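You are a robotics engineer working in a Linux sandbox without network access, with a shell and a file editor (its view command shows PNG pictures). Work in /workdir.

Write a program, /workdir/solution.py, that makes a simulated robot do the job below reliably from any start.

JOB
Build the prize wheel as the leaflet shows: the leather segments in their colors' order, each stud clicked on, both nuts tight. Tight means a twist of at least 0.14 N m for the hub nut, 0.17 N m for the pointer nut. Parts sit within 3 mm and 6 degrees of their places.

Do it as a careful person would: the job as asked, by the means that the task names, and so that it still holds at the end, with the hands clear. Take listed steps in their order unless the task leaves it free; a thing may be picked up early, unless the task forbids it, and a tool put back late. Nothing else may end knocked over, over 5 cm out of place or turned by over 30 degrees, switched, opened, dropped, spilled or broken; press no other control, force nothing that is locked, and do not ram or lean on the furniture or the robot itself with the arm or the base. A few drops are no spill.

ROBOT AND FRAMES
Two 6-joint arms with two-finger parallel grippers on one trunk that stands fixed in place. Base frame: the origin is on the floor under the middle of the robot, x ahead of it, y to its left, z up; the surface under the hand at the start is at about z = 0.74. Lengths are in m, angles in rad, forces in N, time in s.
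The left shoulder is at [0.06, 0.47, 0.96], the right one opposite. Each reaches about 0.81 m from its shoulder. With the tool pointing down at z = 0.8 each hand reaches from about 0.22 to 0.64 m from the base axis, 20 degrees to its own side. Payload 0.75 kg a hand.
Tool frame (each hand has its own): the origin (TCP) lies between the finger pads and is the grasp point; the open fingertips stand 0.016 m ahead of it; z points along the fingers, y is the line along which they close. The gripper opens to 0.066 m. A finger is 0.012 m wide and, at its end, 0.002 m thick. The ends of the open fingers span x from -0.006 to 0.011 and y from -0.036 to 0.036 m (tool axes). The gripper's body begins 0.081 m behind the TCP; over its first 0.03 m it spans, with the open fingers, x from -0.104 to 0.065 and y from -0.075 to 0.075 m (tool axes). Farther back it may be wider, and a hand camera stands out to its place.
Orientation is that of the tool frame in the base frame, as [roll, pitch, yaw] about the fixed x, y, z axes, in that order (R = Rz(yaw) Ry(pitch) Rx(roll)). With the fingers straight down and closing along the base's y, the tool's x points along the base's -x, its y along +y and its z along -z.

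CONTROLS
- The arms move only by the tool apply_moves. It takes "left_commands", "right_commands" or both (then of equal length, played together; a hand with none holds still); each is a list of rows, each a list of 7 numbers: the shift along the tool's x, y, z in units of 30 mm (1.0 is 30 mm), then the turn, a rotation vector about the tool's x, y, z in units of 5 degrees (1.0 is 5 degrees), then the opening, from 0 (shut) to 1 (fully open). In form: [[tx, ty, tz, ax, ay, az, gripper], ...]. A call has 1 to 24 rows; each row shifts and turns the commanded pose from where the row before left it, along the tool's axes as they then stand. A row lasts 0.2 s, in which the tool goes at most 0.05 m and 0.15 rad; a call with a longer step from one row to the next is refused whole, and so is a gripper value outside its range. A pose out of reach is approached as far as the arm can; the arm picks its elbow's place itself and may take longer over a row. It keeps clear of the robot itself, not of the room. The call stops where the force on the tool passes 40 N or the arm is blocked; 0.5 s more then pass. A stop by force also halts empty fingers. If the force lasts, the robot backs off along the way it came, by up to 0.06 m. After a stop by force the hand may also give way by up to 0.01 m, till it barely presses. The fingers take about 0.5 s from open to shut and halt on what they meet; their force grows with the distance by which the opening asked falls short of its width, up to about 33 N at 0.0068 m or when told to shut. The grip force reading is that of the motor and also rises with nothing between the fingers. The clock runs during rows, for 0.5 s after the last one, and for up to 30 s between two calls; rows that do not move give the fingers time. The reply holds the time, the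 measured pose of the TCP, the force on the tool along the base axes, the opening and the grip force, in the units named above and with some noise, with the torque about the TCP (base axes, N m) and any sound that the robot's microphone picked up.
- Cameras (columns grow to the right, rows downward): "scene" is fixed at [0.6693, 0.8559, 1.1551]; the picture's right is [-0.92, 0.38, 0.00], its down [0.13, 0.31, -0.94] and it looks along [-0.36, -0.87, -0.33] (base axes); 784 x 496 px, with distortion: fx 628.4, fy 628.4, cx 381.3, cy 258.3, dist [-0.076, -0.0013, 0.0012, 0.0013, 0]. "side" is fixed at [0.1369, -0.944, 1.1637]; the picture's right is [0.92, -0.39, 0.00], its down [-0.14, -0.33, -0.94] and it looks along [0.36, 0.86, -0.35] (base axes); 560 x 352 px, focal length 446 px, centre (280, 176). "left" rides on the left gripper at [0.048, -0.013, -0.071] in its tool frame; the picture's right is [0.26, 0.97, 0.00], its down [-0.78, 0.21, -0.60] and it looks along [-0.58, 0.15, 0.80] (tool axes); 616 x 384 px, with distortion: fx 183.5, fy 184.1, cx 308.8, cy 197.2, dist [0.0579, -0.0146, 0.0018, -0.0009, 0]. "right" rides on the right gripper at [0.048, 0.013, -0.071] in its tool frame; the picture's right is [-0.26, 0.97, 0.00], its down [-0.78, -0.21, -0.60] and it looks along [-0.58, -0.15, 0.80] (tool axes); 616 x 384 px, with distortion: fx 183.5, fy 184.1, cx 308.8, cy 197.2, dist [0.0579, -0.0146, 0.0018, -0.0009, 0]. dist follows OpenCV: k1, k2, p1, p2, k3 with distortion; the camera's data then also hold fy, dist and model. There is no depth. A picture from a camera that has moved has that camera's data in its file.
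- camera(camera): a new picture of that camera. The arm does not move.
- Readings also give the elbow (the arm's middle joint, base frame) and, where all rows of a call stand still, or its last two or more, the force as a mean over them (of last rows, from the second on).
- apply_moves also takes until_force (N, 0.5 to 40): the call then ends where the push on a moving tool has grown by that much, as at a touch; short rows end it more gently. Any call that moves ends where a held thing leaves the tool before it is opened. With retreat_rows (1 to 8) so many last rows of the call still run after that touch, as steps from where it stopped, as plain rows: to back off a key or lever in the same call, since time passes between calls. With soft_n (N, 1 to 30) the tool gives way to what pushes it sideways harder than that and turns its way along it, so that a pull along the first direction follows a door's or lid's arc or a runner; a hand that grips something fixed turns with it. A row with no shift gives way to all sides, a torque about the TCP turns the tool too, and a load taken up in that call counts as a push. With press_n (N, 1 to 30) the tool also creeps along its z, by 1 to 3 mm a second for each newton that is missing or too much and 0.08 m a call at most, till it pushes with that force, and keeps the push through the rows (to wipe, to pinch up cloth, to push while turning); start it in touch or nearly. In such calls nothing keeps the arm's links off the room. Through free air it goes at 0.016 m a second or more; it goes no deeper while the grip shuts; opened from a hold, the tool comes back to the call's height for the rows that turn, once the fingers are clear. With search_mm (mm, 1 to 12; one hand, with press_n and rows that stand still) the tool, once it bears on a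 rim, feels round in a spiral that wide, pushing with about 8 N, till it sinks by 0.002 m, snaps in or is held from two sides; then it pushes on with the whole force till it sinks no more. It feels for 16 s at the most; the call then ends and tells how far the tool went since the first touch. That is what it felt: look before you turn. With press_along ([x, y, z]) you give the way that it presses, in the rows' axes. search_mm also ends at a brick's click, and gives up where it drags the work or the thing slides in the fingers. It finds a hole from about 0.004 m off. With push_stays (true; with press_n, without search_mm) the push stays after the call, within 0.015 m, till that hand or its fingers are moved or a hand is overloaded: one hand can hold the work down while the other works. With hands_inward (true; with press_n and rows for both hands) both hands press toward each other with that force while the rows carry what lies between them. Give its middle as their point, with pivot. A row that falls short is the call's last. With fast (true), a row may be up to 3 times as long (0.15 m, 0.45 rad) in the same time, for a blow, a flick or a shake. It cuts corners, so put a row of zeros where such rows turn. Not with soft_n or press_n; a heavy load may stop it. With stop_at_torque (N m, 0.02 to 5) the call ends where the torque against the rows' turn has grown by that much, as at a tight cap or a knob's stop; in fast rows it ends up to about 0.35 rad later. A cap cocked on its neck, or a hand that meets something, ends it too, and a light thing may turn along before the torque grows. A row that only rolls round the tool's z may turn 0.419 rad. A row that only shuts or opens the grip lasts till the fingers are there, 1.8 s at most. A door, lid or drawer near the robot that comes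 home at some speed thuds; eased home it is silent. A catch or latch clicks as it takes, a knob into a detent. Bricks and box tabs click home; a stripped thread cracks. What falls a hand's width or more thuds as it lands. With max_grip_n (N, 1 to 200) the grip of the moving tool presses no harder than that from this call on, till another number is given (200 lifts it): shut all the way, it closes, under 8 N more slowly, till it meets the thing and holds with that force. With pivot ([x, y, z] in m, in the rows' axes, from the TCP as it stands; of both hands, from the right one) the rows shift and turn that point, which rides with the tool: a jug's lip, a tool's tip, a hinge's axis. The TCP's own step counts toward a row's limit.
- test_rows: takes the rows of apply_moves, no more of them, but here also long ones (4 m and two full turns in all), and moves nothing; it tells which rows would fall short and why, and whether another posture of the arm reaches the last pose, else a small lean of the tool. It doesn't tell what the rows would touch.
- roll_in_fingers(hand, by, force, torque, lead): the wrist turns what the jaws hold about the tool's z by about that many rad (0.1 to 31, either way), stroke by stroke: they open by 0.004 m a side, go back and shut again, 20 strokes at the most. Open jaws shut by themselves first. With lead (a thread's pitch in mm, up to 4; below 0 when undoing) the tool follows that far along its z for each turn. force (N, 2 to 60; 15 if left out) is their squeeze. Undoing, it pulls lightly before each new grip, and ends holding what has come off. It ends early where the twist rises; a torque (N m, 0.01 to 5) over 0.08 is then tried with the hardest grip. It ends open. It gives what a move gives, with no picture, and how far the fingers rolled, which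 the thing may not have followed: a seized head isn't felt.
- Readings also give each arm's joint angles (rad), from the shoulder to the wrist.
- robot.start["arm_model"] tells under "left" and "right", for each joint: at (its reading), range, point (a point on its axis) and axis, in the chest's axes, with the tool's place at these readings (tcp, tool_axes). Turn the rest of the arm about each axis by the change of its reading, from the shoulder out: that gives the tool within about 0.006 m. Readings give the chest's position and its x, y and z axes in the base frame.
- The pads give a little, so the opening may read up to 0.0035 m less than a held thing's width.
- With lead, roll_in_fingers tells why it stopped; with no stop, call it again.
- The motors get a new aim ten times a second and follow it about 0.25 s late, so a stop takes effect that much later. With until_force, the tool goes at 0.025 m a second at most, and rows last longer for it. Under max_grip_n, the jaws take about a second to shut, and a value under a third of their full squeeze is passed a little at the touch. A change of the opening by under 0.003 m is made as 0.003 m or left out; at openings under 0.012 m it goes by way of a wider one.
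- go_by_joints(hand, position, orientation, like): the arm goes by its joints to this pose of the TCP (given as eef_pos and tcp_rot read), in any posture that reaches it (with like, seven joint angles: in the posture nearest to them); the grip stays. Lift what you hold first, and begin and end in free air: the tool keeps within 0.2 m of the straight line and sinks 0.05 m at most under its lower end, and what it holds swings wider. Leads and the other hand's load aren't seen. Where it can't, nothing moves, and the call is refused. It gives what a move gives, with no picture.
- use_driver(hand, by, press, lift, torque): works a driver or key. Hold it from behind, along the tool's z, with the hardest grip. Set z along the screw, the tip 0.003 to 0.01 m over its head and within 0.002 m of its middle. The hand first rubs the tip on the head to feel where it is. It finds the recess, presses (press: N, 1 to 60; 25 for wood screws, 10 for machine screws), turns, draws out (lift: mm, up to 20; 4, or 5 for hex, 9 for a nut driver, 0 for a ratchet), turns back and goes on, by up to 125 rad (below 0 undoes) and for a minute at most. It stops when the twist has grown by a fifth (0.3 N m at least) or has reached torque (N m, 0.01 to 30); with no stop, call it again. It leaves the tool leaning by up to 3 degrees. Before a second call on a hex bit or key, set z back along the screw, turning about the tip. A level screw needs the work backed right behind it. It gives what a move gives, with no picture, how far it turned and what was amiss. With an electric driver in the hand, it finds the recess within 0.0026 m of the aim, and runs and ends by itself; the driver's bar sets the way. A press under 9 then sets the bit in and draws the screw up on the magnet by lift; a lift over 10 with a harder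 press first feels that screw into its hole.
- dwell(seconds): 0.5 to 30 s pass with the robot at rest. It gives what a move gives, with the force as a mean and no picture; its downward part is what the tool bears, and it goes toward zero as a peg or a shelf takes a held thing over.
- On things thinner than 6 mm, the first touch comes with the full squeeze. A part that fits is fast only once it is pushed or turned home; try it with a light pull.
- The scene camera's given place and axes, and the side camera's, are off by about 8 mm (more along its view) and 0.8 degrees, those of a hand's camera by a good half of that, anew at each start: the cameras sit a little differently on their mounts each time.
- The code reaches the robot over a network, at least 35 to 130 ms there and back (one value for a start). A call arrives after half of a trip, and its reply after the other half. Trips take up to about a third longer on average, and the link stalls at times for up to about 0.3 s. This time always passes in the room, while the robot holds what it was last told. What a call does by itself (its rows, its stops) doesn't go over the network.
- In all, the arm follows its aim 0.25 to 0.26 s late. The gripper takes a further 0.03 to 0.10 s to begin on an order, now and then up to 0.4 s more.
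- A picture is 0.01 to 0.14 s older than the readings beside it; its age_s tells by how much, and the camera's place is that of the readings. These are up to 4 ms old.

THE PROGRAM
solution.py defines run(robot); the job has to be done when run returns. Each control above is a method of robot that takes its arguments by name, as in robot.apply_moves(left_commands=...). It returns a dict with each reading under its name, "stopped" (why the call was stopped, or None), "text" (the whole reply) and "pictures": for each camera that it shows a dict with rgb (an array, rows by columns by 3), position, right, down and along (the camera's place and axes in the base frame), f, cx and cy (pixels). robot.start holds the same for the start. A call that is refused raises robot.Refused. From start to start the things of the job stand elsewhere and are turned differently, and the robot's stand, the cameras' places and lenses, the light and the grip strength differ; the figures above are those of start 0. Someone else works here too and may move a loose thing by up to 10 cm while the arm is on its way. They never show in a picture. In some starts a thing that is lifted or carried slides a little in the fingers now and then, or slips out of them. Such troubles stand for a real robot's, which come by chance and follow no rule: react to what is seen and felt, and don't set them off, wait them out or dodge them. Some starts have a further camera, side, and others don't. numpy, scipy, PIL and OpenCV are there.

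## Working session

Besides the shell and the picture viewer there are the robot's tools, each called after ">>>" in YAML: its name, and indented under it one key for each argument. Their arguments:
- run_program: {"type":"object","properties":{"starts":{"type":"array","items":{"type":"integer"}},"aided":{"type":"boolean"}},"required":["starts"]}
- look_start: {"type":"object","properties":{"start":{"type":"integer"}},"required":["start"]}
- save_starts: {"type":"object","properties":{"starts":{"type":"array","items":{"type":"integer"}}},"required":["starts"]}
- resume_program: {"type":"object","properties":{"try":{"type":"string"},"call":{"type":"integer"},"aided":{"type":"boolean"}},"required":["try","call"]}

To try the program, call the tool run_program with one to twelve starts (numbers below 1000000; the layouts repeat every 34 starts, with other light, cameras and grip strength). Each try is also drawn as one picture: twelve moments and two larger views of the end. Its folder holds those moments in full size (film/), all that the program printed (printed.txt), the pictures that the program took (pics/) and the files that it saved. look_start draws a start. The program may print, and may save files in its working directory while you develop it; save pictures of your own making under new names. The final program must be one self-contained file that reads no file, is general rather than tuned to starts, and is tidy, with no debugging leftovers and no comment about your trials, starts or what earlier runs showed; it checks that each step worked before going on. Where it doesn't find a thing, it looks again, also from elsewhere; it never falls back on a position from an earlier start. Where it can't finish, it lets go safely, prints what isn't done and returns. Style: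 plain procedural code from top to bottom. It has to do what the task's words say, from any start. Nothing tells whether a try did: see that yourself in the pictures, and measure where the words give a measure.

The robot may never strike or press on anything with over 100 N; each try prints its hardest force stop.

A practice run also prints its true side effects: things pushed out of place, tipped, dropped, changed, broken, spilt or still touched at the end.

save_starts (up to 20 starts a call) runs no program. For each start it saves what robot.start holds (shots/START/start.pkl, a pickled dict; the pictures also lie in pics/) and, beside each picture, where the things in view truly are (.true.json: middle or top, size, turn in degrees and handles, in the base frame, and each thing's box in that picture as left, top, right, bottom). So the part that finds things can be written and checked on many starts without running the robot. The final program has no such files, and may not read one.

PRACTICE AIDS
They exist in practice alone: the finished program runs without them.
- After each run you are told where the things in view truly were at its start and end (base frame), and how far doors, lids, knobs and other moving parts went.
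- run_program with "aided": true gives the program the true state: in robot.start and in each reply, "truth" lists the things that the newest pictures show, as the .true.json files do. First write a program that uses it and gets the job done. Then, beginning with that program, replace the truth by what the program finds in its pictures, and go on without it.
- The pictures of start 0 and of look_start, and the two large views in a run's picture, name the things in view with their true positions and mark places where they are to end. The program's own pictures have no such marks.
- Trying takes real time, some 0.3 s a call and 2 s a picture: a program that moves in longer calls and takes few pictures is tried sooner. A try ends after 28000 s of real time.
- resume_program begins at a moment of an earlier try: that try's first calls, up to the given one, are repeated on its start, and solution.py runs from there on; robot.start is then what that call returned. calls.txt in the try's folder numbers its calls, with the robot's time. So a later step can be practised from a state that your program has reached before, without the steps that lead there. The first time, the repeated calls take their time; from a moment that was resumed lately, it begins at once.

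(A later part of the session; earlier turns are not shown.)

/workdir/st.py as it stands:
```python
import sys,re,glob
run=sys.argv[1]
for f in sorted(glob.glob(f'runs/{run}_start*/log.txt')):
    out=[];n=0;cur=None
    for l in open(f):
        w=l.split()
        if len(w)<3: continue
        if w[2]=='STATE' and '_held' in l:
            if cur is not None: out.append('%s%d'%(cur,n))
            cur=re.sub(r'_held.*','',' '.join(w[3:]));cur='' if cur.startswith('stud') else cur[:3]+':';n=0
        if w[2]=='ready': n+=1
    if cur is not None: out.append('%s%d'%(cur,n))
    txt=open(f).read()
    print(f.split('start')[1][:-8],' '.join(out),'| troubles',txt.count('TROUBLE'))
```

>>> run_program:
  starts: [272,274,275,276,277,279,280,281,283,296,302,305]
  aided: true

```text
start 272: the program ran to its end; ended at 2516 s after 1465 calls; force stops 0; side effects: none; picture: runs/036_start272/film.png
truly, at the start (base frame, m): wheel plinth middle [0.478, -0.06, 0.8], turned -90.0 degrees; nylon bush middle [0.402, 0.165, 0.76], turned -90.0 degrees; wheel disc middle [0.559, 0.294, 0.769], turned 171.0 degrees; red leather segment middle [0.574, -0.245, 0.759], turned 0.0 degrees; cream leather segment middle [0.336, -0.45, 0.759], turned 70.0 degrees; blue leather segment middle [0.481, -0.245, 0.759], turned 0.0 degrees; yellow leather segment middle [0.668, -0.36, 0.754], turned 134.0 degrees; black leather segment middle [0.512, -0.352, 0.759], turned 98.0 degrees; green leather segment middle [0.388, -0.245, 0.759], turned 0.0 degrees; hub cover middle [0.475, 0.087, 0.761], turned -57.0 degrees; pointer post middle [0.408, 0.098, 0.782], turned -90.0 degrees; pointer arrow middle [0.599, 0.089, 0.757], turned -118.0 degrees; dome stud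 middle [0.403, 0.353, 0.759], turned -83.0 degrees; dome stud middle [0.35, 0.279, 0.759], turned -90.0 degrees; dome stud middle [0.318, 0.329, 0.759], turned 81.0 degrees; dome stud middle [0.355, 0.215, 0.759], turned 77.0 degrees
truly, at the end (base frame, m): wheel plinth middle [0.435, -0.159, 0.8], turned -87.0 degrees; nylon bush middle [0.408, -0.161, 0.78], turned 35.0 degrees; wheel disc middle [0.407, -0.161, 0.805], turned -26.0 degrees; red leather segment middle [0.469, -0.157, 0.803], turned 4.0 degrees; cream leather segment middle [0.435, -0.106, 0.803], turned 64.0 degrees; blue leather segment middle [0.373, -0.109, 0.803], turned 124.0 degrees; yellow leather segment middle [0.345, -0.166, 0.803], turned -176.0 degrees; black leather segment middle [0.38, -0.216, 0.803], turned -116.0 degrees; green leather segment middle [0.442, -0.213, 0.803], turned -56.0 degrees; hub cover middle [0.407, -0.161, 0.821], turned -157.0 degrees; pointer post middle [0.532, -0.154, 0.802], turned -87.0 degrees; pointer arrow middle [0.509, -0.155, 0.837], turned -87.0 degrees; dome stud middle [0.444, -0.216, 0.818], turned 39.0 degrees; dome stud middle [0.436, -0.102, 0.818], turned 156.0 degrees; dome stud middle [0.371, -0.106, 0.818], turned 129.0 degrees; dome stud middle [0.473, -0.157, 0.818], turned -103.0 degrees
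The wheel is built.
calls 1465 pics 258 real 3370

start 274: the program ran to its end; ended at 3021 s after 1735 calls; force stops 0; side effects: none; picture: runs/036_start274/film.png
truly, at the start (base frame, m): wheel plinth middle [0.478, 0.04, 0.8], turned -90.0 degrees; nylon bush middle [0.402, 0.265, 0.76], turned -90.0 degrees; wheel disc middle [0.54, 0.35, 0.769], turned -90.0 degrees; red leather segment middle [0.587, -0.159, 0.759], turned 3.0 degrees; cream leather segment middle [0.338, -0.265, 0.759], turned -75.0 degrees; blue leather segment middle [0.481, -0.145, 0.759], turned 0.0 degrees; yellow leather segment middle [0.685, -0.243, 0.747], turned -74.0 degrees; black leather segment middle [0.448, -0.301, 0.759], turned 36.0 degrees; green leather segment middle [0.349, -0.1, 0.759], turned 89.0 degrees; hub cover middle [0.48, 0.186, 0.761], turned -33.0 degrees; pointer post middle [0.389, 0.206, 0.782], turned 66.0 degrees; pointer arrow middle [0.577, 0.198, 0.757], turned -90.0 degrees; dome stud middle [0.317, 0.123, 0.759], turned 46.0 degrees; dome stud middle [0.331, 0.299, 0.759], turned 24.0 degrees; dome stud middle [0.316, 0.023, 0.759], turned -121.0 degrees; dome stud middle [0.326, 0.341, 0.759], turned -66.0 degrees
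truly, at the end (base frame, m): wheel plinth middle [0.425, -0.184, 0.8], turned -82.0 degrees; nylon bush middle [0.397, -0.188, 0.78], turned 93.0 degrees; wheel disc middle [0.397, -0.188, 0.805], turned 97.0 degrees; red leather segment middle [0.459, -0.18, 0.803], turned 5.0 degrees; cream leather segment middle [0.422, -0.131, 0.803], turned 66.0 degrees; blue leather segment middle [0.359, -0.138, 0.803], turned 125.0 degrees; yellow leather segment middle [0.335, -0.195, 0.803], turned -172.0 degrees; black leather segment middle [0.372, -0.244, 0.803], turned -113.0 degrees; green leather segment middle [0.433, -0.237, 0.803], turned -53.0 degrees; hub cover middle [0.397, -0.188, 0.821], turned -7.0 degrees; pointer post middle [0.521, -0.171, 0.802], turned 7.0 degrees; pointer arrow middle [0.499, -0.174, 0.837], turned -83.0 degrees; dome stud middle [0.331, -0.195, 0.818], turned -20.0 degrees; dome stud middle [0.358, -0.135, 0.818], turned -45.0 degrees; dome stud middle [0.463, -0.18, 0.818], turned 133.0 degrees; dome stud middle [0.436, -0.241, 0.818], turned 171.0 degrees
The wheel is built.
calls 1735 pics 318 real 4462

start 275: the program ran to its end; ended at 2619 s after 1481 calls; force stops 0; side effects: none; picture: runs/036_start275/film.png
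truly, at the start (base frame, m): wheel plinth middle [0.477, 0.04, 0.8], turned -90.0 degrees; nylon bush middle [0.402, 0.265, 0.76], turned -90.0 degrees; wheel disc middle [0.608, 0.423, 0.769], turned 34.0 degrees; red leather segment middle [0.574, -0.145, 0.759], turned 0.0 degrees; cream leather segment middle [0.38, -0.348, 0.759], turned 74.0 degrees; blue leather segment middle [0.481, -0.145, 0.759], turned 0.0 degrees; yellow leather segment middle [0.663, -0.306, 0.754], turned -173.0 degrees; black leather segment middle [0.543, -0.336, 0.759], turned 49.0 degrees; green leather segment middle [0.393, -0.109, 0.759], turned 90.0 degrees; hub cover middle [0.473, 0.178, 0.761], turned 0.0 degrees; pointer post middle [0.384, 0.208, 0.782], turned -16.0 degrees; pointer arrow middle [0.575, 0.169, 0.757], turned 82.0 degrees; dome stud middle [0.321, 0.348, 0.759], turned 170.0 degrees; dome stud middle [0.276, 0.229, 0.747], turned 95.0 degrees; dome stud middle [0.383, 0.468, 0.747], turned 49.0 degrees; dome stud middle [0.348, 0.426, 0.759], turned 165.0 degrees
truly, at the end (base frame, m): wheel plinth middle [0.414, -0.192, 0.8], turned -80.0 degrees; nylon bush middle [0.387, -0.196, 0.78], turned -21.0 degrees; wheel disc middle [0.386, -0.197, 0.805], turned -139.0 degrees; red leather segment middle [0.447, -0.185, 0.803], turned 13.0 degrees; cream leather segment middle [0.406, -0.138, 0.803], turned 72.0 degrees; blue leather segment middle [0.345, -0.15, 0.803], turned 132.0 degrees; yellow leather segment middle [0.326, -0.209, 0.803], turned -169.0 degrees; black leather segment middle [0.366, -0.256, 0.803], turned -109.0 degrees; green leather segment middle [0.427, -0.243, 0.803], turned -49.0 degrees; hub cover middle [0.386, -0.197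, 0.821], turned 11.0 degrees; pointer post middle [0.51, -0.176, 0.802], turned -81.0 degrees; pointer arrow middle [0.487, -0.179, 0.837], turned -81.0 degrees; dome stud middle [0.321, -0.21, 0.818], turned 110.0 degrees; dome stud middle [0.365, -0.259, 0.818], turned -7.0 degrees; dome stud middle [0.451, -0.184, 0.818], turned 104.0 degrees; dome stud middle [0.43, -0.246, 0.818], turned -178.0 degrees
The wheel is built.
calls 1481 pics 283 real 3700

start 276: the program ran to its end; ended at 2389 s after 1346 calls; force stops 0; side effects: none; picture: runs/036_start276/film.png
truly, at the start (base frame, m): wheel plinth middle [0.478, -0.06, 0.8], turned -90.0 degrees; nylon bush middle [0.402, 0.165, 0.76], turned -90.0 degrees; wheel disc middle [0.558, 0.328, 0.769], turned 13.0 degrees; red leather segment middle [0.598, -0.261, 0.759], turned 11.0 degrees; cream leather segment middle [0.326, -0.357, 0.759], turned 179.0 degrees; blue leather segment middle [0.481, -0.245, 0.759], turned 0.0 degrees; yellow leather segment middle [0.592, -0.442, 0.759], turned -30.0 degrees; black leather segment middle [0.454, -0.416, 0.759], turned 3.0 degrees; green leather segment middle [0.388, -0.245, 0.759], turned 0.0 degrees; hub cover middle [0.45, 0.088, 0.761], turned 1.0 degrees; pointer post middle [0.396, 0.102, 0.782], turned 114.0 degrees; pointer arrow middle [0.532, 0.11, 0.757], turned -150.0 degrees; dome stud middle [0.342, 0.353, 0.759], turned 17.0 degrees; dome stud middle [0.316, 0.04, 0.759], turned 114.0 degrees; dome stud middle [0.345, 0.206, 0.759], turned -70.0 degrees; dome stud middle [0.275, 0.108, 0.747], turned -84.0 degrees
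truly, at the end (base frame, m): wheel plinth middle [0.425, -0.194, 0.8], turned -86.0 degrees; nylon bush middle [0.397, -0.196, 0.78], turned 155.0 degrees; wheel disc middle [0.398, -0.196, 0.805], turned 154.0 degrees; red leather segment middle [0.46, -0.192, 0.803], turned 4.0 degrees; cream leather segment middle [0.426, -0.14, 0.803], turned 66.0 degrees; blue leather segment middle [0.363, -0.145, 0.803], turned 124.0 degrees; yellow leather segment middle [0.336, -0.2, 0.803], turned -177.0 degrees; black leather segment middle [0.37, -0.252, 0.803], turned -117.0 degrees; green leather segment middle [0.432, -0.247, 0.803], turned -56.0 degrees; hub cover middle [0.398, -0.196, 0.821], turned -68.0 degrees; pointer post middle [0.522, -0.188, 0.802], turned -176.0 degrees; pointer arrow middle [0.5, -0.189, 0.837], turned -87.0 degrees; dome stud middle [0.369, -0.255, 0.818], turned 44.0 degrees; dome stud middle [0.435, -0.25, 0.818], turned 77.0 degrees; dome stud middle [0.427, -0.136, 0.818], turned -132.0 degrees; dome stud middle [0.464, -0.191, 0.818], turned -120.0 degrees
The wheel is built.
calls 1346 pics 266 real 3284

start 277: the program ran to its end; ended at 2615 s after 1426 calls; force stops 0; side effects: none; picture: runs/036_start277/film.png
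truly, at the start (base frame, m): wheel plinth middle [0.478, 0.04, 0.8], turned -90.0 degrees; nylon bush middle [0.402, 0.265, 0.76], turned -90.0 degrees; wheel disc middle [0.571, 0.418, 0.769], turned -14.0 degrees; red leather segment middle [0.574, -0.145, 0.759], turned 0.0 degrees; cream leather segment middle [0.589, -0.249, 0.759], turned -110.0 degrees; blue leather segment middle [0.481, -0.145, 0.759], turned 0.0 degrees; yellow leather segment middle [0.577, -0.358, 0.759], turned 18.0 degrees; black leather segment middle [0.418, -0.303, 0.759], turned 73.0 degrees; green leather segment middle [0.375, -0.139, 0.759], turned 146.0 degrees; hub cover middle [0.478, 0.221, 0.761], turned 32.0 degrees; pointer post middle [0.408, 0.198, 0.782], turned -90.0 degrees; pointer arrow middle [0.562, 0.21, 0.757], turned 126.0 degrees; dome stud middle [0.344, 0.273, 0.759], turned -156.0 degrees; dome stud middle [0.349, 0.41, 0.759], turned -148.0 degrees; dome stud middle [0.306, 0.427, 0.747], turned 72.0 degrees; dome stud middle [0.275, 0.34, 0.747], turned 93.0 degrees
truly, at the end (base frame, m): wheel plinth middle [0.445, -0.206, 0.8], turned -81.0 degrees; nylon bush middle [0.418, -0.21, 0.78], turned 81.0 degrees; wheel disc middle [0.418, -0.21, 0.805], turned -140.0 degrees; red leather segment middle [0.479, -0.199, 0.803], turned 9.0 degrees; cream leather segment middle [0.439, -0.151, 0.803], turned 70.0 degrees; blue leather segment middle [0.378, -0.163, 0.803], turned 130.0 degrees; yellow leather segment middle [0.356, -0.221, 0.803], turned -170.0 degrees; black leather segment middle [0.396, -0.268, 0.803], turned -110.0 degrees; green leather segment middle [0.458, -0.258, 0.803], turned -50.0 degrees; hub cover middle [0.418, -0.21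, 0.821], turned -137.0 degrees; pointer post middle [0.541, -0.19, 0.802], turned -170.0 degrees; pointer arrow middle [0.519, -0.194, 0.837], turned -82.0 degrees; dome stud middle [0.396, -0.272, 0.818], turned -144.0 degrees; dome stud middle [0.353, -0.222, 0.818], turned -142.0 degrees; dome stud middle [0.461, -0.261, 0.818], turned -51.0 degrees; dome stud middle [0.483, -0.199, 0.818], turned 62.0 degrees
The wheel is built.
calls 1426 pics 273 real 3661

start 279: the program ran to its end; ended at 2428 s after 1309 calls; force stops 0; side effects: none; picture: runs/036_start279/film.png
truly, at the start (base frame, m): wheel plinth middle [0.428, -0.06, 0.8], turned -90.0 degrees; nylon bush middle [0.423, 0.162, 0.76], turned 165.0 degrees; wheel disc middle [0.492, 0.299, 0.769], turned 1.0 degrees; red leather segment middle [0.524, -0.245, 0.759], turned 0.0 degrees; cream leather segment middle [0.34, -0.435, 0.759], turned 76.0 degrees; blue leather segment middle [0.431, -0.245, 0.759], turned 0.0 degrees; yellow leather segment middle [0.584, -0.405, 0.759], turned 149.0 degrees; black leather segment middle [0.39, -0.345, 0.759], turned 91.0 degrees; green leather segment middle [0.339, -0.254, 0.759], turned -83.0 degrees; hub cover middle [0.43, 0.098, 0.761], turned -90.0 degrees; pointer post middle [0.358, 0.098, 0.782], turned -90.0 degrees; pointer arrow middle [0.545, 0.129, 0.757], turned 145.0 degrees; dome stud middle [0.314, 0.402, 0.747], turned 8.0 degrees; dome stud middle [0.266, 0.118, 0.759], turned 97.0 degrees; dome stud middle [0.3, 0.206, 0.759], turned 19.0 degrees; dome stud middle [0.269, 0.268, 0.759], turned 160.0 degrees
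truly, at the end (base frame, m): wheel plinth middle [0.39, -0.145, 0.8], turned -88.0 degrees; nylon bush middle [0.363, -0.147, 0.78], turned 5.0 degrees; wheel disc middle [0.362, -0.147, 0.805], turned 154.0 degrees; red leather segment middle [0.424, -0.143, 0.803], turned 4.0 degrees; cream leather segment middle [0.39, -0.092, 0.803], turned 65.0 degrees; blue leather segment middle [0.328, -0.096, 0.803], turned 124.0 degrees; yellow leather segment middle [0.301, -0.151, 0.803], turned -176.0 degrees; black leather segment middle [0.336, -0.202, 0.803], turned -116.0 degrees; green leather segment middle [0.396, -0.198, 0.803], turned -56.0 degrees; hub cover middle [0.363, -0.147, 0.821], turned -128.0 degrees; pointer post middle [0.487, -0.142, 0.802], turned -178.0 degrees; pointer arrow middle [0.464, -0.142, 0.837], turned -88.0 degrees; dome stud middle [0.392, -0.088, 0.818], turned -84.0 degrees; dome stud middle [0.428, -0.143, 0.818], turned 120.0 degrees; dome stud middle [0.333, -0.206, 0.818], turned 82.0 degrees; dome stud middle [0.399, -0.202, 0.818], turned -111.0 degrees
The wheel is built.
calls 1309 pics 262 real 3431

start 280: the program ran to its end; ended at 2014 s after 1091 calls; force stops 0; side effects: none; picture: runs/036_start280/film.png
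truly, at the start (base frame, m): wheel plinth middle [0.478, -0.06, 0.8], turned -90.0 degrees; nylon bush middle [0.402, 0.165, 0.76], turned -90.0 degrees; wheel disc middle [0.627, 0.28, 0.769], turned -86.0 degrees; red leather segment middle [0.574, -0.245, 0.759], turned 0.0 degrees; cream leather segment middle [0.332, -0.374, 0.759], turned -19.0 degrees; blue leather segment middle [0.481, -0.245, 0.759], turned 0.0 degrees; yellow leather segment middle [0.561, -0.438, 0.759], turned -169.0 degrees; black leather segment middle [0.439, -0.394, 0.759], turned 160.0 degrees; green leather segment middle [0.388, -0.245, 0.759], turned 0.0 degrees; hub cover middle [0.489, 0.079, 0.761], turned 166.0 degrees; pointer post middle [0.403, 0.082, 0.782], turned 75.0 degrees; pointer arrow middle [0.577, 0.098, 0.757], turned -90.0 degrees; dome stud middle [0.326, 0.295, 0.759], turned -47.0 degrees; dome stud middle [0.415, 0.353, 0.759], turned -24.0 degrees; dome stud middle [0.329, 0.333, 0.759], turned 98.0 degrees; dome stud middle [0.33, -0.039, 0.759], turned 69.0 degrees
truly, at the end (base frame, m): wheel plinth middle [0.427, -0.184, 0.8], turned -85.0 degrees; nylon bush middle [0.4, -0.186, 0.78], turned 156.0 degrees; wheel disc middle [0.399, -0.186, 0.805], turned 95.0 degrees; red leather segment middle [0.461, -0.18, 0.803], turned 5.0 degrees; cream leather segment middle [0.425, -0.129, 0.803], turned 65.0 degrees; blue leather segment middle [0.364, -0.135, 0.803], turned 125.0 degrees; yellow leather segment middle [0.337, -0.192, 0.803], turned -175.0 degrees; black leather segment middle [0.373, -0.243, 0.803], turned -116.0 degrees; green leather segment middle [0.435, -0.237, 0.803], turned -55.0 degrees; hub cover middle [0.399, -0.186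, 0.821], turned -85.0 degrees; pointer post middle [0.524, -0.176, 0.802], turned 5.0 degrees; pointer arrow middle [0.501, -0.178, 0.837], turned -86.0 degrees; dome stud middle [0.427, -0.126, 0.818], turned -145.0 degrees; dome stud middle [0.465, -0.18, 0.818], turned 161.0 degrees; dome stud middle [0.372, -0.246, 0.818], turned 164.0 degrees; dome stud middle [0.438, -0.24, 0.818], turned -4.0 degrees
The wheel is built.
calls 1091 pics 233 real 2886

start 281: the program ran to its end; ended at 2337 s after 1271 calls; force stops 0; side effects: none; picture: runs/036_start281/film.png
truly, at the start (base frame, m): wheel plinth middle [0.428, -0.16, 0.8], turned -90.0 degrees; nylon bush middle [0.352, 0.065, 0.76], turned -90.0 degrees; wheel disc middle [0.511, 0.237, 0.769], turned 161.0 degrees; red leather segment middle [0.524, -0.345, 0.759], turned 0.0 degrees; cream leather segment middle [0.304, -0.543, 0.759], turned 113.0 degrees; blue leather segment middle [0.397, -0.364, 0.759], turned -21.0 degrees; yellow leather segment middle [0.582, -0.528, 0.759], turned 40.0 degrees; black leather segment middle [0.438, -0.494, 0.759], turned 99.0 degrees; green leather segment middle [0.289, -0.348, 0.759], turned 3.0 degrees; hub cover middle [0.42, 0.027, 0.761], turned -142.0 degrees; pointer post middle [0.302, -0.018, 0.782], turned -19.0 degrees; pointer arrow middle [0.527, -0.002, 0.757], turned -90.0 degrees; dome stud middle [0.332, 0.252, 0.759], turned 47.0 degrees; dome stud middle [0.268, 0.172, 0.759], turned 82.0 degrees; dome stud middle [0.309, 0.17, 0.759], turned 75.0 degrees; dome stud middle [0.291, 0.099, 0.759], turned -10.0 degrees
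truly, at the end (base frame, m): wheel plinth middle [0.375, -0.159, 0.8], turned -93.0 degrees; nylon bush middle [0.348, -0.158, 0.78], turned -7.0 degrees; wheel disc middle [0.348, -0.157, 0.805], turned 25.0 degrees; red leather segment middle [0.41, -0.162, 0.803], turned -4.0 degrees; cream leather segment middle [0.384, -0.106, 0.803], turned 57.0 degrees; blue leather segment middle [0.322, -0.101, 0.803], turned 116.0 degrees; yellow leather segment middle [0.286, -0.152, 0.803], turned 175.0 degrees; black leather segment middle [0.313, -0.208, 0.803], turned -125.0 degrees; green leather segment middle [0.375, -0.213, 0.803], turned -65.0 degrees; hub cover middle [0.348, -0.157, 0.821], turned -5.0 degrees; pointer post middle [0.473, -0.165, 0.802], turned -93.0 degrees; pointer arrow middle [0.45, -0.164, 0.837], turned -93.0 degrees; dome stud middle [0.385, -0.103, 0.818], turned 122.0 degrees; dome stud middle [0.414, -0.163, 0.818], turned 61.0 degrees; dome stud middle [0.32, -0.097, 0.818], turned 174.0 degrees; dome stud middle [0.31, -0.211, 0.818], turned 117.0 degrees
The wheel is built.
calls 1271 pics 236 real 3259

start 283: the program ran to its end; ended at 2250 s after 1223 calls; force stops 0; side effects: none; picture: runs/036_start283/film.png
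truly, at the start (base frame, m): wheel plinth middle [0.497, -0.066, 0.8], turned 91.0 degrees; nylon bush middle [0.48, 0.166, 0.76], turned -138.0 degrees; wheel disc middle [0.534, 0.336, 0.769], turned -176.0 degrees; red leather segment middle [0.574, -0.245, 0.759], turned 0.0 degrees; cream leather segment middle [0.343, -0.372, 0.759], turned 169.0 degrees; blue leather segment middle [0.481, -0.245, 0.759], turned 0.0 degrees; yellow leather segment middle [0.658, -0.405, 0.756], turned 77.0 degrees; black leather segment middle [0.543, -0.357, 0.759], turned 72.0 degrees; green leather segment middle [0.351, -0.258, 0.759], turned 163.0 degrees; hub cover middle [0.48, 0.098, 0.761], turned -90.0 degrees; pointer post middle [0.406, 0.123, 0.782], turned -98.0 degrees; pointer arrow middle [0.558, 0.089, 0.757], turned -108.0 degrees; dome stud middle [0.307, 0.337, 0.747], turned 161.0 degrees; dome stud middle [0.35, 0.279, 0.759], turned -90.0 degrees; dome stud middle [0.363, 0.331, 0.759], turned 157.0 degrees; dome stud middle [0.275, 0.194, 0.747], turned -82.0 degrees
truly, at the end (base frame, m): wheel plinth middle [0.443, -0.141, 0.8], turned 80.0 degrees; nylon bush middle [0.471, -0.146, 0.78], turned 109.0 degrees; wheel disc middle [0.471, -0.146, 0.805], turned -160.0 degrees; red leather segment middle [0.409, -0.136, 0.803], turned 170.0 degrees; cream leather segment middle [0.431, -0.194, 0.803], turned -130.0 degrees; blue leather segment middle [0.493, -0.204, 0.803], turned -70.0 degrees; yellow leather segment middle [0.532, -0.156, 0.803], turned -11.0 degrees; black leather segment middle [0.51, -0.098, 0.803], turned 49.0 degrees; green leather segment middle [0.449, -0.088, 0.803], turned 111.0 degrees; hub cover middle [0.471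, -0.146, 0.821], turned -93.0 degrees; pointer post middle [0.347, -0.124, 0.802], turned 80.0 degrees; pointer arrow middle [0.37, -0.128, 0.837], turned 79.0 degrees; dome stud middle [0.406, -0.135, 0.818], turned 139.0 degrees; dome stud middle [0.448, -0.084, 0.818], turned 150.0 degrees; dome stud middle [0.494, -0.208, 0.818], turned -127.0 degrees; dome stud middle [0.429, -0.197, 0.818], turned 38.0 degrees
The wheel is built.
calls 1223 pics 256 real 3124

start 296: the program ran to its end; ended at 2377 s after 1353 calls; force stops 0; side effects: none; picture: runs/036_start296/film.png
truly, at the start (base frame, m): wheel plinth middle [0.528, -0.11, 0.8], turned -90.0 degrees; nylon bush middle [0.452, 0.115, 0.76], turned -90.0 degrees; wheel disc middle [0.59, 0.2, 0.769], turned -90.0 degrees; red leather segment middle [0.624, -0.295, 0.759], turned 0.0 degrees; cream leather segment middle [0.379, -0.434, 0.759], turned -173.0 degrees; blue leather segment middle [0.533, -0.273, 0.759], turned 141.0 degrees; yellow leather segment middle [0.72, -0.404, 0.754], turned -104.0 degrees; black leather segment middle [0.477, -0.456, 0.759], turned 172.0 degrees; green leather segment middle [0.405, -0.311, 0.759], turned 91.0 degrees; hub cover middle [0.53, 0.048, 0.761], turned -90.0 degrees; pointer post middle [0.458, 0.048, 0.782], turned -90.0 degrees; pointer arrow middle [0.594, 0.035, 0.757], turned -13.0 degrees; dome stud middle [0.368, 0.091, 0.759], turned 170.0 degrees; dome stud middle [0.384, 0.137, 0.759], turned 171.0 degrees; dome stud middle [0.397, 0.209, 0.759], turned 164.0 degrees; dome stud middle [0.327, 0.203, 0.747], turned -90.0 degrees
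truly, at the end (base frame, m): wheel plinth middle [0.478, -0.328, 0.8], turned -84.0 degrees; nylon bush middle [0.45, -0.332, 0.78], turned -173.0 degrees; wheel disc middle [0.451, -0.331, 0.805], turned -84.0 degrees; red leather segment middle [0.512, -0.325, 0.803], turned 5.0 degrees; cream leather segment middle [0.476, -0.275, 0.803], turned 66.0 degrees; blue leather segment middle [0.414, -0.28, 0.803], turned 125.0 degrees; yellow leather segment middle [0.389, -0.337, 0.803], turned -175.0 degrees; black leather segment middle [0.425, -0.388, 0.803], turned -114.0 degrees; green leather segment middle [0.487, -0.381, 0.803], turned -54.0 degrees; hub cover middle [0.451, -0.331, 0.821], turned 37.0 degrees; pointer post middle [0.575, -0.318, 0.802], turned -84.0 degrees; pointer arrow middle [0.552, -0.32, 0.837], turned -84.0 degrees; dome stud middle [0.424, -0.391, 0.818], turned 145.0 degrees; dome stud middle [0.412, -0.278, 0.818], turned 171.0 degrees; dome stud middle [0.478, -0.271, 0.818], turned -67.0 degrees; dome stud middle [0.517, -0.324, 0.818], turned 30.0 degrees
The wheel is built.
calls 1353 pics 275 real 3308

start 302: the program ran to its end; ended at 3109 s after 1720 calls; force stops 0; side effects: none; picture: runs/036_start302/film.png
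truly, at the start (base frame, m): wheel plinth middle [0.478, -0.06, 0.8], turned -90.0 degrees; nylon bush middle [0.405, 0.205, 0.76], turned -32.0 degrees; wheel disc middle [0.611, 0.271, 0.769], turned 79.0 degrees; red leather segment middle [0.574, -0.245, 0.759], turned 0.0 degrees; cream leather segment middle [0.399, -0.446, 0.759], turned -179.0 degrees; blue leather segment middle [0.481, -0.245, 0.759], turned 0.0 degrees; yellow leather segment middle [0.623, -0.448, 0.759], turned -96.0 degrees; black leather segment middle [0.481, -0.37, 0.759], turned 0.0 degrees; green leather segment middle [0.361, -0.229, 0.759], turned 138.0 degrees; hub cover middle [0.48, 0.098, 0.761], turned -90.0 degrees; pointer post middle [0.408, 0.098, 0.782], turned -90.0 degrees; pointer arrow middle [0.577, 0.098, 0.757], turned -90.0 degrees; dome stud middle [0.306, 0.317, 0.747], turned 36.0 degrees; dome stud middle [0.297, 0.398, 0.747], turned -158.0 degrees; dome stud middle [0.297, 0.135, 0.747], turned 97.0 degrees; dome stud middle [0.307, 0.27, 0.747], turned 90.0 degrees
truly, at the end (base frame, m): wheel plinth middle [0.429, -0.208, 0.8], turned -89.0 degrees; nylon bush middle [0.402, -0.209, 0.78], turned -62.0 degrees; wheel disc middle [0.402, -0.208, 0.805], turned -90.0 degrees; red leather segment middle [0.464, -0.208, 0.803], turned 0.0 degrees; cream leather segment middle [0.433, -0.154, 0.803], turned 61.0 degrees; blue leather segment middle [0.371, -0.154, 0.803], turned 121.0 degrees; yellow leather segment middle [0.339, -0.209, 0.803], turned -179.0 degrees; black leather segment middle [0.371, -0.263, 0.803], turned -120.0 degrees; green leather segment middle [0.433, -0.262, 0.803], turned -59.0 degrees; hub cover middle [0.402, -0.208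, 0.821], turned 15.0 degrees; pointer post middle [0.526, -0.207, 0.802], turned -89.0 degrees; pointer arrow middle [0.504, -0.205, 0.837], turned -94.0 degrees; dome stud middle [0.336, -0.208, 0.818], turned -74.0 degrees; dome stud middle [0.369, -0.265, 0.818], turned -125.0 degrees; dome stud middle [0.468, -0.209, 0.818], turned -130.0 degrees; dome stud middle [0.435, -0.266, 0.818], turned 156.0 degrees
The wheel is built.
calls 1720 pics 316 real 4353

start 305: the program ran to its end; ended at 2844 s after 1583 calls; force stops 0; side effects: none; picture: runs/036_start305/film.png
truly, at the start (base frame, m): wheel plinth middle [0.478, -0.06, 0.8], turned -90.0 degrees; nylon bush middle [0.402, 0.165, 0.76], turned -90.0 degrees; wheel disc middle [0.54, 0.25, 0.769], turned -90.0 degrees; red leather segment middle [0.6, -0.217, 0.759], turned -176.0 degrees; cream leather segment middle [0.375, -0.402, 0.759], turned 19.0 degrees; blue leather segment middle [0.481, -0.245, 0.759], turned 0.0 degrees; yellow leather segment middle [0.606, -0.334, 0.759], turned -75.0 degrees; black leather segment middle [0.472, -0.365, 0.759], turned -12.0 degrees; green leather segment middle [0.373, -0.247, 0.759], turned -165.0 degrees; hub cover middle [0.48, 0.098, 0.761], turned -90.0 degrees; pointer post middle [0.408, 0.098, 0.782], turned -90.0 degrees; pointer arrow middle [0.555, 0.097, 0.757], turned -34.0 degrees; dome stud middle [0.322, 0.368, 0.747], turned -180.0 degrees; dome stud middle [0.307, 0.241, 0.747], turned -90.0 degrees; dome stud middle [0.278, 0.188, 0.747], turned -93.0 degrees; dome stud middle [0.321, 0.321, 0.759], turned 11.0 degrees
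truly, at the end (base frame, m): wheel plinth middle [0.423, -0.204, 0.8], turned -83.0 degrees; nylon bush middle [0.396, -0.206, 0.78], turned 95.0 degrees; wheel disc middle [0.395, -0.207, 0.805], turned 95.0 degrees; red leather segment middle [0.457, -0.201, 0.803], turned 5.0 degrees; cream leather segment middle [0.421, -0.151, 0.803], turned 65.0 degrees; blue leather segment middle [0.36, -0.155, 0.803], turned 126.0 degrees; yellow leather segment middle [0.333, -0.212, 0.803], turned -175.0 degrees; black leather segment middle [0.369, -0.263, 0.803], turned -115.0 degrees; green leather segment middle [0.431, -0.258, 0.803], turned -55.0 degrees; hub cover middle [0.395, -0.207, 0.821], turned -73.0 degrees; pointer post middle [0.52, -0.192, 0.802], turned -83.0 degrees; pointer arrow middle [0.497, -0.194, 0.837], turned -84.0 degrees; dome stud middle [0.368, -0.266, 0.818], turned -5.0 degrees; dome stud middle [0.33, -0.212, 0.818], turned 27.0 degrees; dome stud middle [0.433, -0.261, 0.818], turned 67.0 degrees; dome stud middle [0.358, -0.153, 0.818], turned -25.0 degrees
The wheel is built.
calls 1583 pics 313 real 4023
```

```bash
cd /workdir && python3 st.py 036; grep -h "TROUBLE\|UTMOST\|plan fails\|\] on short" runs/036_*/log.txt | cut -c1-160 | head -80
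```

```text
272 bus:1 dis:1 blu:1 cre:1 red:1 gre:4 bla:5 yel:2 4 1 2 4 2 2 cov:1 hub:1 pos:1 arr:1 poi:1 | troubles 0
274 bus:1 dis:1 blu:1 cre:3 red:2 gre:2 bla:3 yel:1 1 1 1 12 6 1 4 cov:1 hub:1 pos:1 arr:1 poi:1 | troubles 4
275 bus:1 dis:1 blu:1 cre:5 red:1 gre:1 bla:2 yel:1 1 2 3 1 1 1 cov:1 hub:1 pos:1 arr:1 poi:1 | troubles 1
276 bus:1 dis:1 blu:1 cre:1 red:1 gre:2 bla:1 yel:1 2 5 1 2 10 1 cov:2 hub:1 pos:1 arr:1 poi:1 | troubles 0
277 bus:1 dis:1 blu:1 cre:1 red:1 gre:1 bla:1 yel:3 3 1 2 3 1 4 cov:1 hub:1 pos:1 arr:1 poi:1 | troubles 0
279 bus:1 dis:2 blu:1 cre:2 red:1 gre:1 bla:2 yel:1 2 1 1 1 1 2 cov:2 hub:1 pos:1 arr:1 poi:1 | troubles 2
280 bus:1 dis:1 blu:1 cre:1 red:1 gre:1 bla:1 yel:1 1 1 3 1 1 1 cov:1 hub:1 pos:1 arr:1 poi:1 | troubles 0
281 bus:1 dis:1 blu:1 cre:1 red:1 gre:2 bla:1 yel:2 1 1 1 1 1 1 cov:1 hub:2 pos:1 arr:1 poi:2 | troubles 0
283 bus:1 dis:1 blu:1 cre:1 red:1 gre:2 bla:2 yel:1 2 2 1 1 3 2 cov:1 hub:1 pos:1 arr:1 poi:1 | troubles 0
296 bus:1 dis:1 blu:1 cre:1 red:1 gre:2 bla:1 yel:1 2 2 1 2 1 1 cov:1 hub:1 pos:1 arr:1 poi:1 | troubles 0
302 bus:1 dis:1 blu:1 cre:1 red:5 gre:4 bla:3 yel:0 yel:2 1 1 1 4 1 2 cov:1 hub:1 pos:1 arr:1 poi:1 | troubles 3
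305 bus:2 dis:1 blu:1 cre:1 red:3 gre:2 bla:1 yel:1 2 1 3 1 12 1 3 cov:1 hub:1 pos:1 arr:1 poi:1 | troubles 2
[45 105] on short -2.0 [0.1 0.9 7.2]
[264 433] plan fails False 0.004812386194593943 [ 0.977  0.637  1.663 -0.237  0.747  1.179]
[264 433] TROUBLE the green cannot be gripped as planned
[752 1230] TROUBLE the stud 4 does not find its pin
[1028 1682] on short 1.0 [1.  0.9 3.2]
[1415 2388] TROUBLE the left arm was stopped in row 1 (left hand): the held thing left the tool; the commanded pose is now the measured one
[1440 2428] TROUBLE the left arm was stopped in row 6 (left hand): the held thing left the tool; the commanded pose is now the measured one
[43 100] on short 2.8 [-4.4  6.6 13.3]
[433 685] on short 4.0 [-3.2 -0.7  6.9]
[433 685] TROUBLE the fingers are held up beside the yellow
[857 1475] TROUBLE the hub nut is not where it was
[1263 2342] TROUBLE the right arm was stopped in row 1 (right hand): the held thing left the tool; the commanded pose is now the measured one
[714 1184] UTMOST stud 6 left 50 7.568213432780556 [0.54  0.21  0.752]
[488 774] on short 2.2 [ 2.4 -0.4  3.5]
[493 782] TROUBLE the yellow has slid in the fingers
[1150 1971] TROUBLE the left arm was stopped in row 4 (left hand): the held thing left the tool; the commanded pose is now the measured one
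[1636 2988] TROUBLE the right arm was stopped in row 1 (right hand): the held thing left the tool; the commanded pose is now the measured one
[311 504] TROUBLE the black is not where it was
[851 1437] TROUBLE the stud 5 does not find its pin
```

```bash
cd /workdir && awk '/STATE arrow_held/,0' runs/036_start302/log.txt | cut -c1-220 | head -150
```

```text
[1469 2591] STATE arrow_held call 1469
[1471 2596] look arro+82 plin+98 disc+65 blue?84 crea?67 red+68 gree+79 blac?80 yell?68 cove?79
[1472 2599] poise [-0.3 -0.7 -0.8]
[1473 2599] look arro+80 plin+96 disc?65 blue?84 crea?67 red+87 gree?79 blac?80 yell?68 cove?79
[1474 2600] swing [-0.9  0.2 -1.9]
[1475 2602] poise [ 0.3  0.9 -0.3]
[1476 2603] swing [-1.2 -0.5 -3.2]
[1477 2605] poise [0.3 1.1 1. ]
[1478 2606] swing [-1.1 -1.1 -0.3]
[1479 2608] poise [-1.8 -1.8 -3.8]
[1480 2610] poise [1.4 0.2 1.3]
[1481 2610] look arro+79 plin+97 disc?65 blue?84 crea?67 red+85 gree?79 blac?80 yell?68 cove?79
[1481 2610] ready [ 0.4  0.1 22.   0.2 -0.3 -0.1]
[1482 2613] touch [ 1.5  1.1  9.4  0.4 -0.6 -0. ]
[1483 2616] stir [-0.   0.1  2.  -0.4  0.4 -0.3] [-15.1  -9.2   0. ]
[1484 2617] bear [ 0.2  0.3  1.6 -0.5  0.2  0.1]
[1485 2618] lower [ 0.1  0.3  1.5 -0.4  0.1  0.3] [10.6  7.1 -1.8]
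[1486 2618] look arro+77 plin+90 disc?65 blue?84 crea?67 red+85 gree?79 blac?80 yell?68 cove?79
[1486 2618] check [-0.7  0.1  1.8 -0.4 -0.3 -0. ]
[1490 2622] look plin+95 disc+65 blue?84 crea?67 red+79 gree+75 blac?80 yell?68 cove?79 arro+86
[1490 2622] LEFT arrow [ 0.3 -0.1  1.7  0.9  0.8 -0. ] T:[ 2. -3. -2.] y-86 t5 z[0.828, 0.844]
[1490 2622] STATE arrow call 1490
[1494 2635] look mat+86
[1497 2641] look mat+99
[1500 2648] look mat+100
[1500 2648] match pointer nut 1.68 lean 0 [-2.   0.  -0.3]
[1500 2648]   track True 0.93
[1500 2648]   track True 0.79
[1500 2648]   track True 0.85
[1500 2648] located pointer nut [0.438 0.304 0.76 ] lean 0 T:far
[1500 2648] PLAN pointer nut None
[1500 2648] RELAY pointer nut left 0 0.9556959037836491 [ 0.35  -0.01   0.752]
[1502 2656] look poin+85 mat+97
[1503 2658] poise [-1.  -1.5 -1.4]
[1504 2658] look poin+85
[1505 2660] swing [-1.2  1.8 -2.6]
[1506 2662] poise [-0.2  1.  -0.8]
[1507 2662] swing [-1.1  0.9 -2.1]
[1508 2665] poise [-0.7  0.9 -1.4]
[1509 2665] swing [-1.   0.1 -1.6]
[1510 2668] poise [ 0.4 -0.2  2.1]
[1511 2669] grasp pointer nut [-0.6 -0.2  0.8 -0.  -0.2 -0.1] short -0.8 way [ 0. -0. 20.]
[1514 2672] look poin+86
[1514 2672] held 0.0226 [-0.1  0.1  1.2 -0.4 -0.2 -0.2]
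[1516 2676] look poin+94 mat+82
[1518 2678] put down [ 0.8  3.4 -0.3  0.1  0.   0. ]
[1522 2682] look poin+91
[1522 2682] PLAN pointer nut ('right', 0, 0, np.float64(0.05))
[1525 2692] look poin+83 mat+98
[1526 2696] poise [ 3.4 -2.2 -0.7]
[1527 2698] poise [0.6 0.6 0.5]
[1528 2698] look poin+82
[1529 2700] grasp pointer nut [ 1.4  0.4 -0.3  0.1  0.  -0. ] short 0.3 way [ 0.  0. 20.]
[1532 2702] look poin+80
[1532 2702] held 0.0228 [-0.   2.   0.3 -0.2  0.2  0.1]
[1532 2702] STATE pointer nut_held call 1532
[1535 2709] look poin+80 plin+86 disc+73 blue+86 crea+83 red?79 gree?75 blac?80 yell?68 cove+88
[1536 2712] poise [ 2.   1.2 -0.3]
[1537 2713] swing [-1.3 -0.6 -1.7]
[1538 2715] poise [-0.1 -1.3 -2.7]
[1539 2715] look poin+82 plin+86 disc?73 blue+82 crea+91 red?79 gree?75 blac?80 yell?68 cove+80
[1540 2718] poise [-0.6 -1.2  0.3]
[1541 2719] swing [0.7 1.1 0.2]
[1542 2721] poise [0.7 1.2 0.1]
[1543 2722] swing [-1.4 -1.8 -0.3]
[1544 2724] poise [1.2 0.8 2. ]
[1545 2725] swing [-2.  -1.1  0.3]
[1546 2727] poise [-1.3 -0.7 -1.2]
[1547 2728] swing [-2.8  0.  -3.9]
[1548 2730] poise [-0.4  1.2 -0.2]
[1549 2730] swing [-0.2 -2.3 -1.9]
[1550 2733] poise [ 1.  -1.6  2. ]
[1551 2733] swing [-0.4  0.6  0.4]
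[1552 2736] poise [-0.4  0.7 -0.1]
[1553 2736] swing [-2.3 -0.5 -4.2]
[1553 2736] ready [-2.3 -0.5  6.7 -0.3  0.5  0.4]
[1554 2737] touch [-2.  -0.3  5.5 -0.3  0.5  0.4]
[1557 2749] pull 0.8514838272375425 [ -6.8  -3.2 -11.5]
[1557 2749] STATE pointer nut_on call 1557
[1562 2761] look plin+87 disc+72 blue+84 crea+78 red+64 gree?75 blac?80 yell?68 cove+82 poin+80
[1563 2764] poise [-0.1  2.  -0.1]
[1564 2765] swing [-0.3 -1.8 -0.6]
[1565 2767] poise [ 1.3 -1.2 -0.4]
[1566 2768] swing [-1.1  0.1 -0.4]
[1567 2770] poise [ 1.4 -0.3  0.2]
[1568 2771] swing [-4.  -1.4 -4.1]
[1569 2773] poise [-0.5 -0.   0.3]
[1570 2774] regrip [125.1  -0.2  95.7] [-1.  -0.2  1.3  0.1 -0.1 -0. ] 0.0228 11.0 0.13
[1572 2788] stroke False 0.83 0.09485477032864155 0.16 [ 9.4  4.4 -4.1] 0.0228
[1577 2801] look plin+81 disc+74 blue+84 crea+83 red+62 gree?75 blac?80 yell?68 cove+85 poin+70
[1578 2803] poise [-0.5 -0.  -1.7]
[1579 2805] regrip [124.9  -0.1  94.8] [-2.  -0.4  4.9 -0.1 -0.5  0.1] 0.0226 13.1 0.1
[1581 2818] stroke False 0.83 0.09401063950497708 0.17 [10.6  6.7 -5.6] 0.0226
[1586 2830] look plin+85 disc+73 blue+84 crea+79 red+68 gree?75 blac?80 yell?68 cove+82 poin+75
[1587 2833] poise [ 0.1  0.5 -0.3]
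[1588 2834] regrip [124.8  -0.1  93.9] [-0.2 -0.3  3.1 -0.2 -0.1 -0. ] 0.0228 13.9 0.15
[1590 2850] stroke False 0.83 0.09308511389064505 0.18 [ 9.4  5.5 -6.9] 0.0226
[1595 2863] look plin+81 disc+73 blue+82 crea+82 red+68 gree?75 blac?80 yell?68 cove+79 poin+73
[1596 2865] poise [ 0.3  0.1 -0.3]
[1597 2867] regrip [124.8  -0.1  93.1] [-0.9 -0.5  1.8 -0.  -0.1 -0.2] 0.023 13.9 0.12
[1599 2881] stroke False 0.83 0.0922757189858919 0.17 [ 0.1 -0.2 -6.7] 0.0226
[1604 2893] look plin+83 disc+71 blue+84 crea+81 red+65 gree?75 blac?80 yell?68 cove+86 poin+72
[1605 2896] poise [ 1.   0.1 -1.9]
[1606 2897] swing [-0.  -0.5 -2.9]
[1607 2899] poise [-1.1 -0.8 -2.8]
[1608 2901] poise [ 0.6  1.3 -0.1]
[1609 2902] swing [-1.4 -1.  -0.4]
[1610 2904] poise [1.8 0.6 3.3]
[1611 2906] poise [-0.3 -0.3  0.8]
[1612 2908] regrip [124.7  -0.   92.3] [-3.5 -0.5  3.1 -0.3 -0.7  0.3] 0.023 13.5 0.1
[1614 2922] stroke False 0.83 0.09142937648566508 0.16 [12.7  5.9 -5.7] 0.0226
[1619 2934] look plin+81 disc+74 blue+84 crea+83 red+70 gree?75 blac?80 yell?68 cove+81 poin+76
[1620 2937] poise [-0.5 -0.4 -2.1]
[1621 2938] swing [-0.3 -0.1 -2.4]
[1622 2940] poise [-0.1  0.5 -1.2]
[1623 2942] regrip [124.6   0.   91.3] [ 0.  -0.2  1.3 -0.1 -0.2  0.1] 0.023 13.1 0.14
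[1625 2956] stroke False 0.82 0.0905138369532354 0.31 [10.   5.4 -6. ] 0.023
[1630 2969] look plin+80 disc+76 blue+86 crea+87 red+70 gree?75 blac?80 yell?68 cove+81 poin+79
[1631 2972] poise [1.2 1.1 0.1]
[1632 2972] swing [-1.3 -1.7 -1.7]
[1633 2975] poise [ 0.3 -0.2  1.9]
[1634 2976] regrip [124.6   0.   90.7] [-2.5 -0.7  1.2 -0.4 -0.7 -0. ] 0.023 13.8 0.11
[1635 2987]    REPLY apply_moves {'stop_at_torque': 0.06} ['stopped in row 24 (right hand): the held thing left the tool; the commanded pose is now the measured one']
[1635 2987] stroke True 0.45 0.09022295894835382 0.03 [2.1 0.4 0.4] 0.0
[1636 2988]    REPLY apply_moves {} ['stopped in row 1 (right hand): the held thing left the tool; the commanded pose is now the measured one']
[1636 2988] TROUBLE the right arm was stopped in row 1 (right hand): the held thing left the tool; the commanded pose is now the measured one
[1640 2993] look plin-52 disc+51 blue?86 crea+78 red+63 gree+81 blac+68 yell?68 cove+88 poin+93
[1640 2993] LEFT pointer nut [-0.4  0.6  1.1 -0.1  0.  -0. ] T:[-21.  -5. -14.] y-90 t0 z[0.832, 0.842]
[1641 3000] STATE pointer nut_on call 1641
[1645 3007] look plin+71 disc+51 blue+76 crea+93 red+72 gree?81 blac?68 yell?68 cove+79 poin+80
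[1646 3010] poise [-0.4 -1.1 -0.5]
[1647 3011] swing [-0.3 -0.3 -0.5]
[1648 3013] poise [ 1.7 -1.  -0.8]
[1649 3014] swing [-1.6 -0.1 -3.5]
[1650 3016] poise [-0.3 -0.6 -0.1]
[1651 3017] swing [-1.1 -0.7 -2.4]
[1652 3019] poise [-1.5  0.3 -1.6]
[1653 3021] regrip [124.6  -0.   90.2] [-3.  -0.1  3.4 -0.3 -0.4 -0.1] 0.0236 10.8 0.15
[1654 3023]    REPLY apply_moves {'stop_at_torque': 0.06} ['stopped in row 3 (right hand): the torque grew by the amount asked; the commanded pose is now the measured one']
[1654 3023] stroke True 0.04 0.09015846206621629 -0.19 [7.3 5.3 2.8] 0.0234
[1658 3028] look plin?71 disc+68 blue?76 crea+88 red+80 gree?81 blac?68 yell?68 cove+67 poin+84
[1659 3030] poise [ 3.  -0.4  5.2]
[1660 3033] poise [1.2 0.4 1. ]
[1661 3033] swing [-3.6 -0.7 -0.8]
[1662 3036] poise [-0.1  0.   1.6]
[1663 3037] regrip [124.4  -0.3  89.7] [ 0.1  0.2 -1.2 -0.3 -0.3  0.2] 0.023 28.0 -0.11
[1672 3044] tighten [0.   0.2  0.13 0.11 0.13 0.04 0.05 0.05 0.   0.05] 0.26598641921978106 0.0224
[1676 3047] look plin?71 disc+61 blue?76 crea+74 red+84 gree?81 blac?68 yell?68 cove?67 poin+79
[1677 3050] poise [ 0.2 -0.5 -1.5]
[1678 3051] regrip [124.3  -0.3  89.6] [-0.6  1.3  1.6  0.1 -0.1 -0.1] 0.0224 27.7 -0.04
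```

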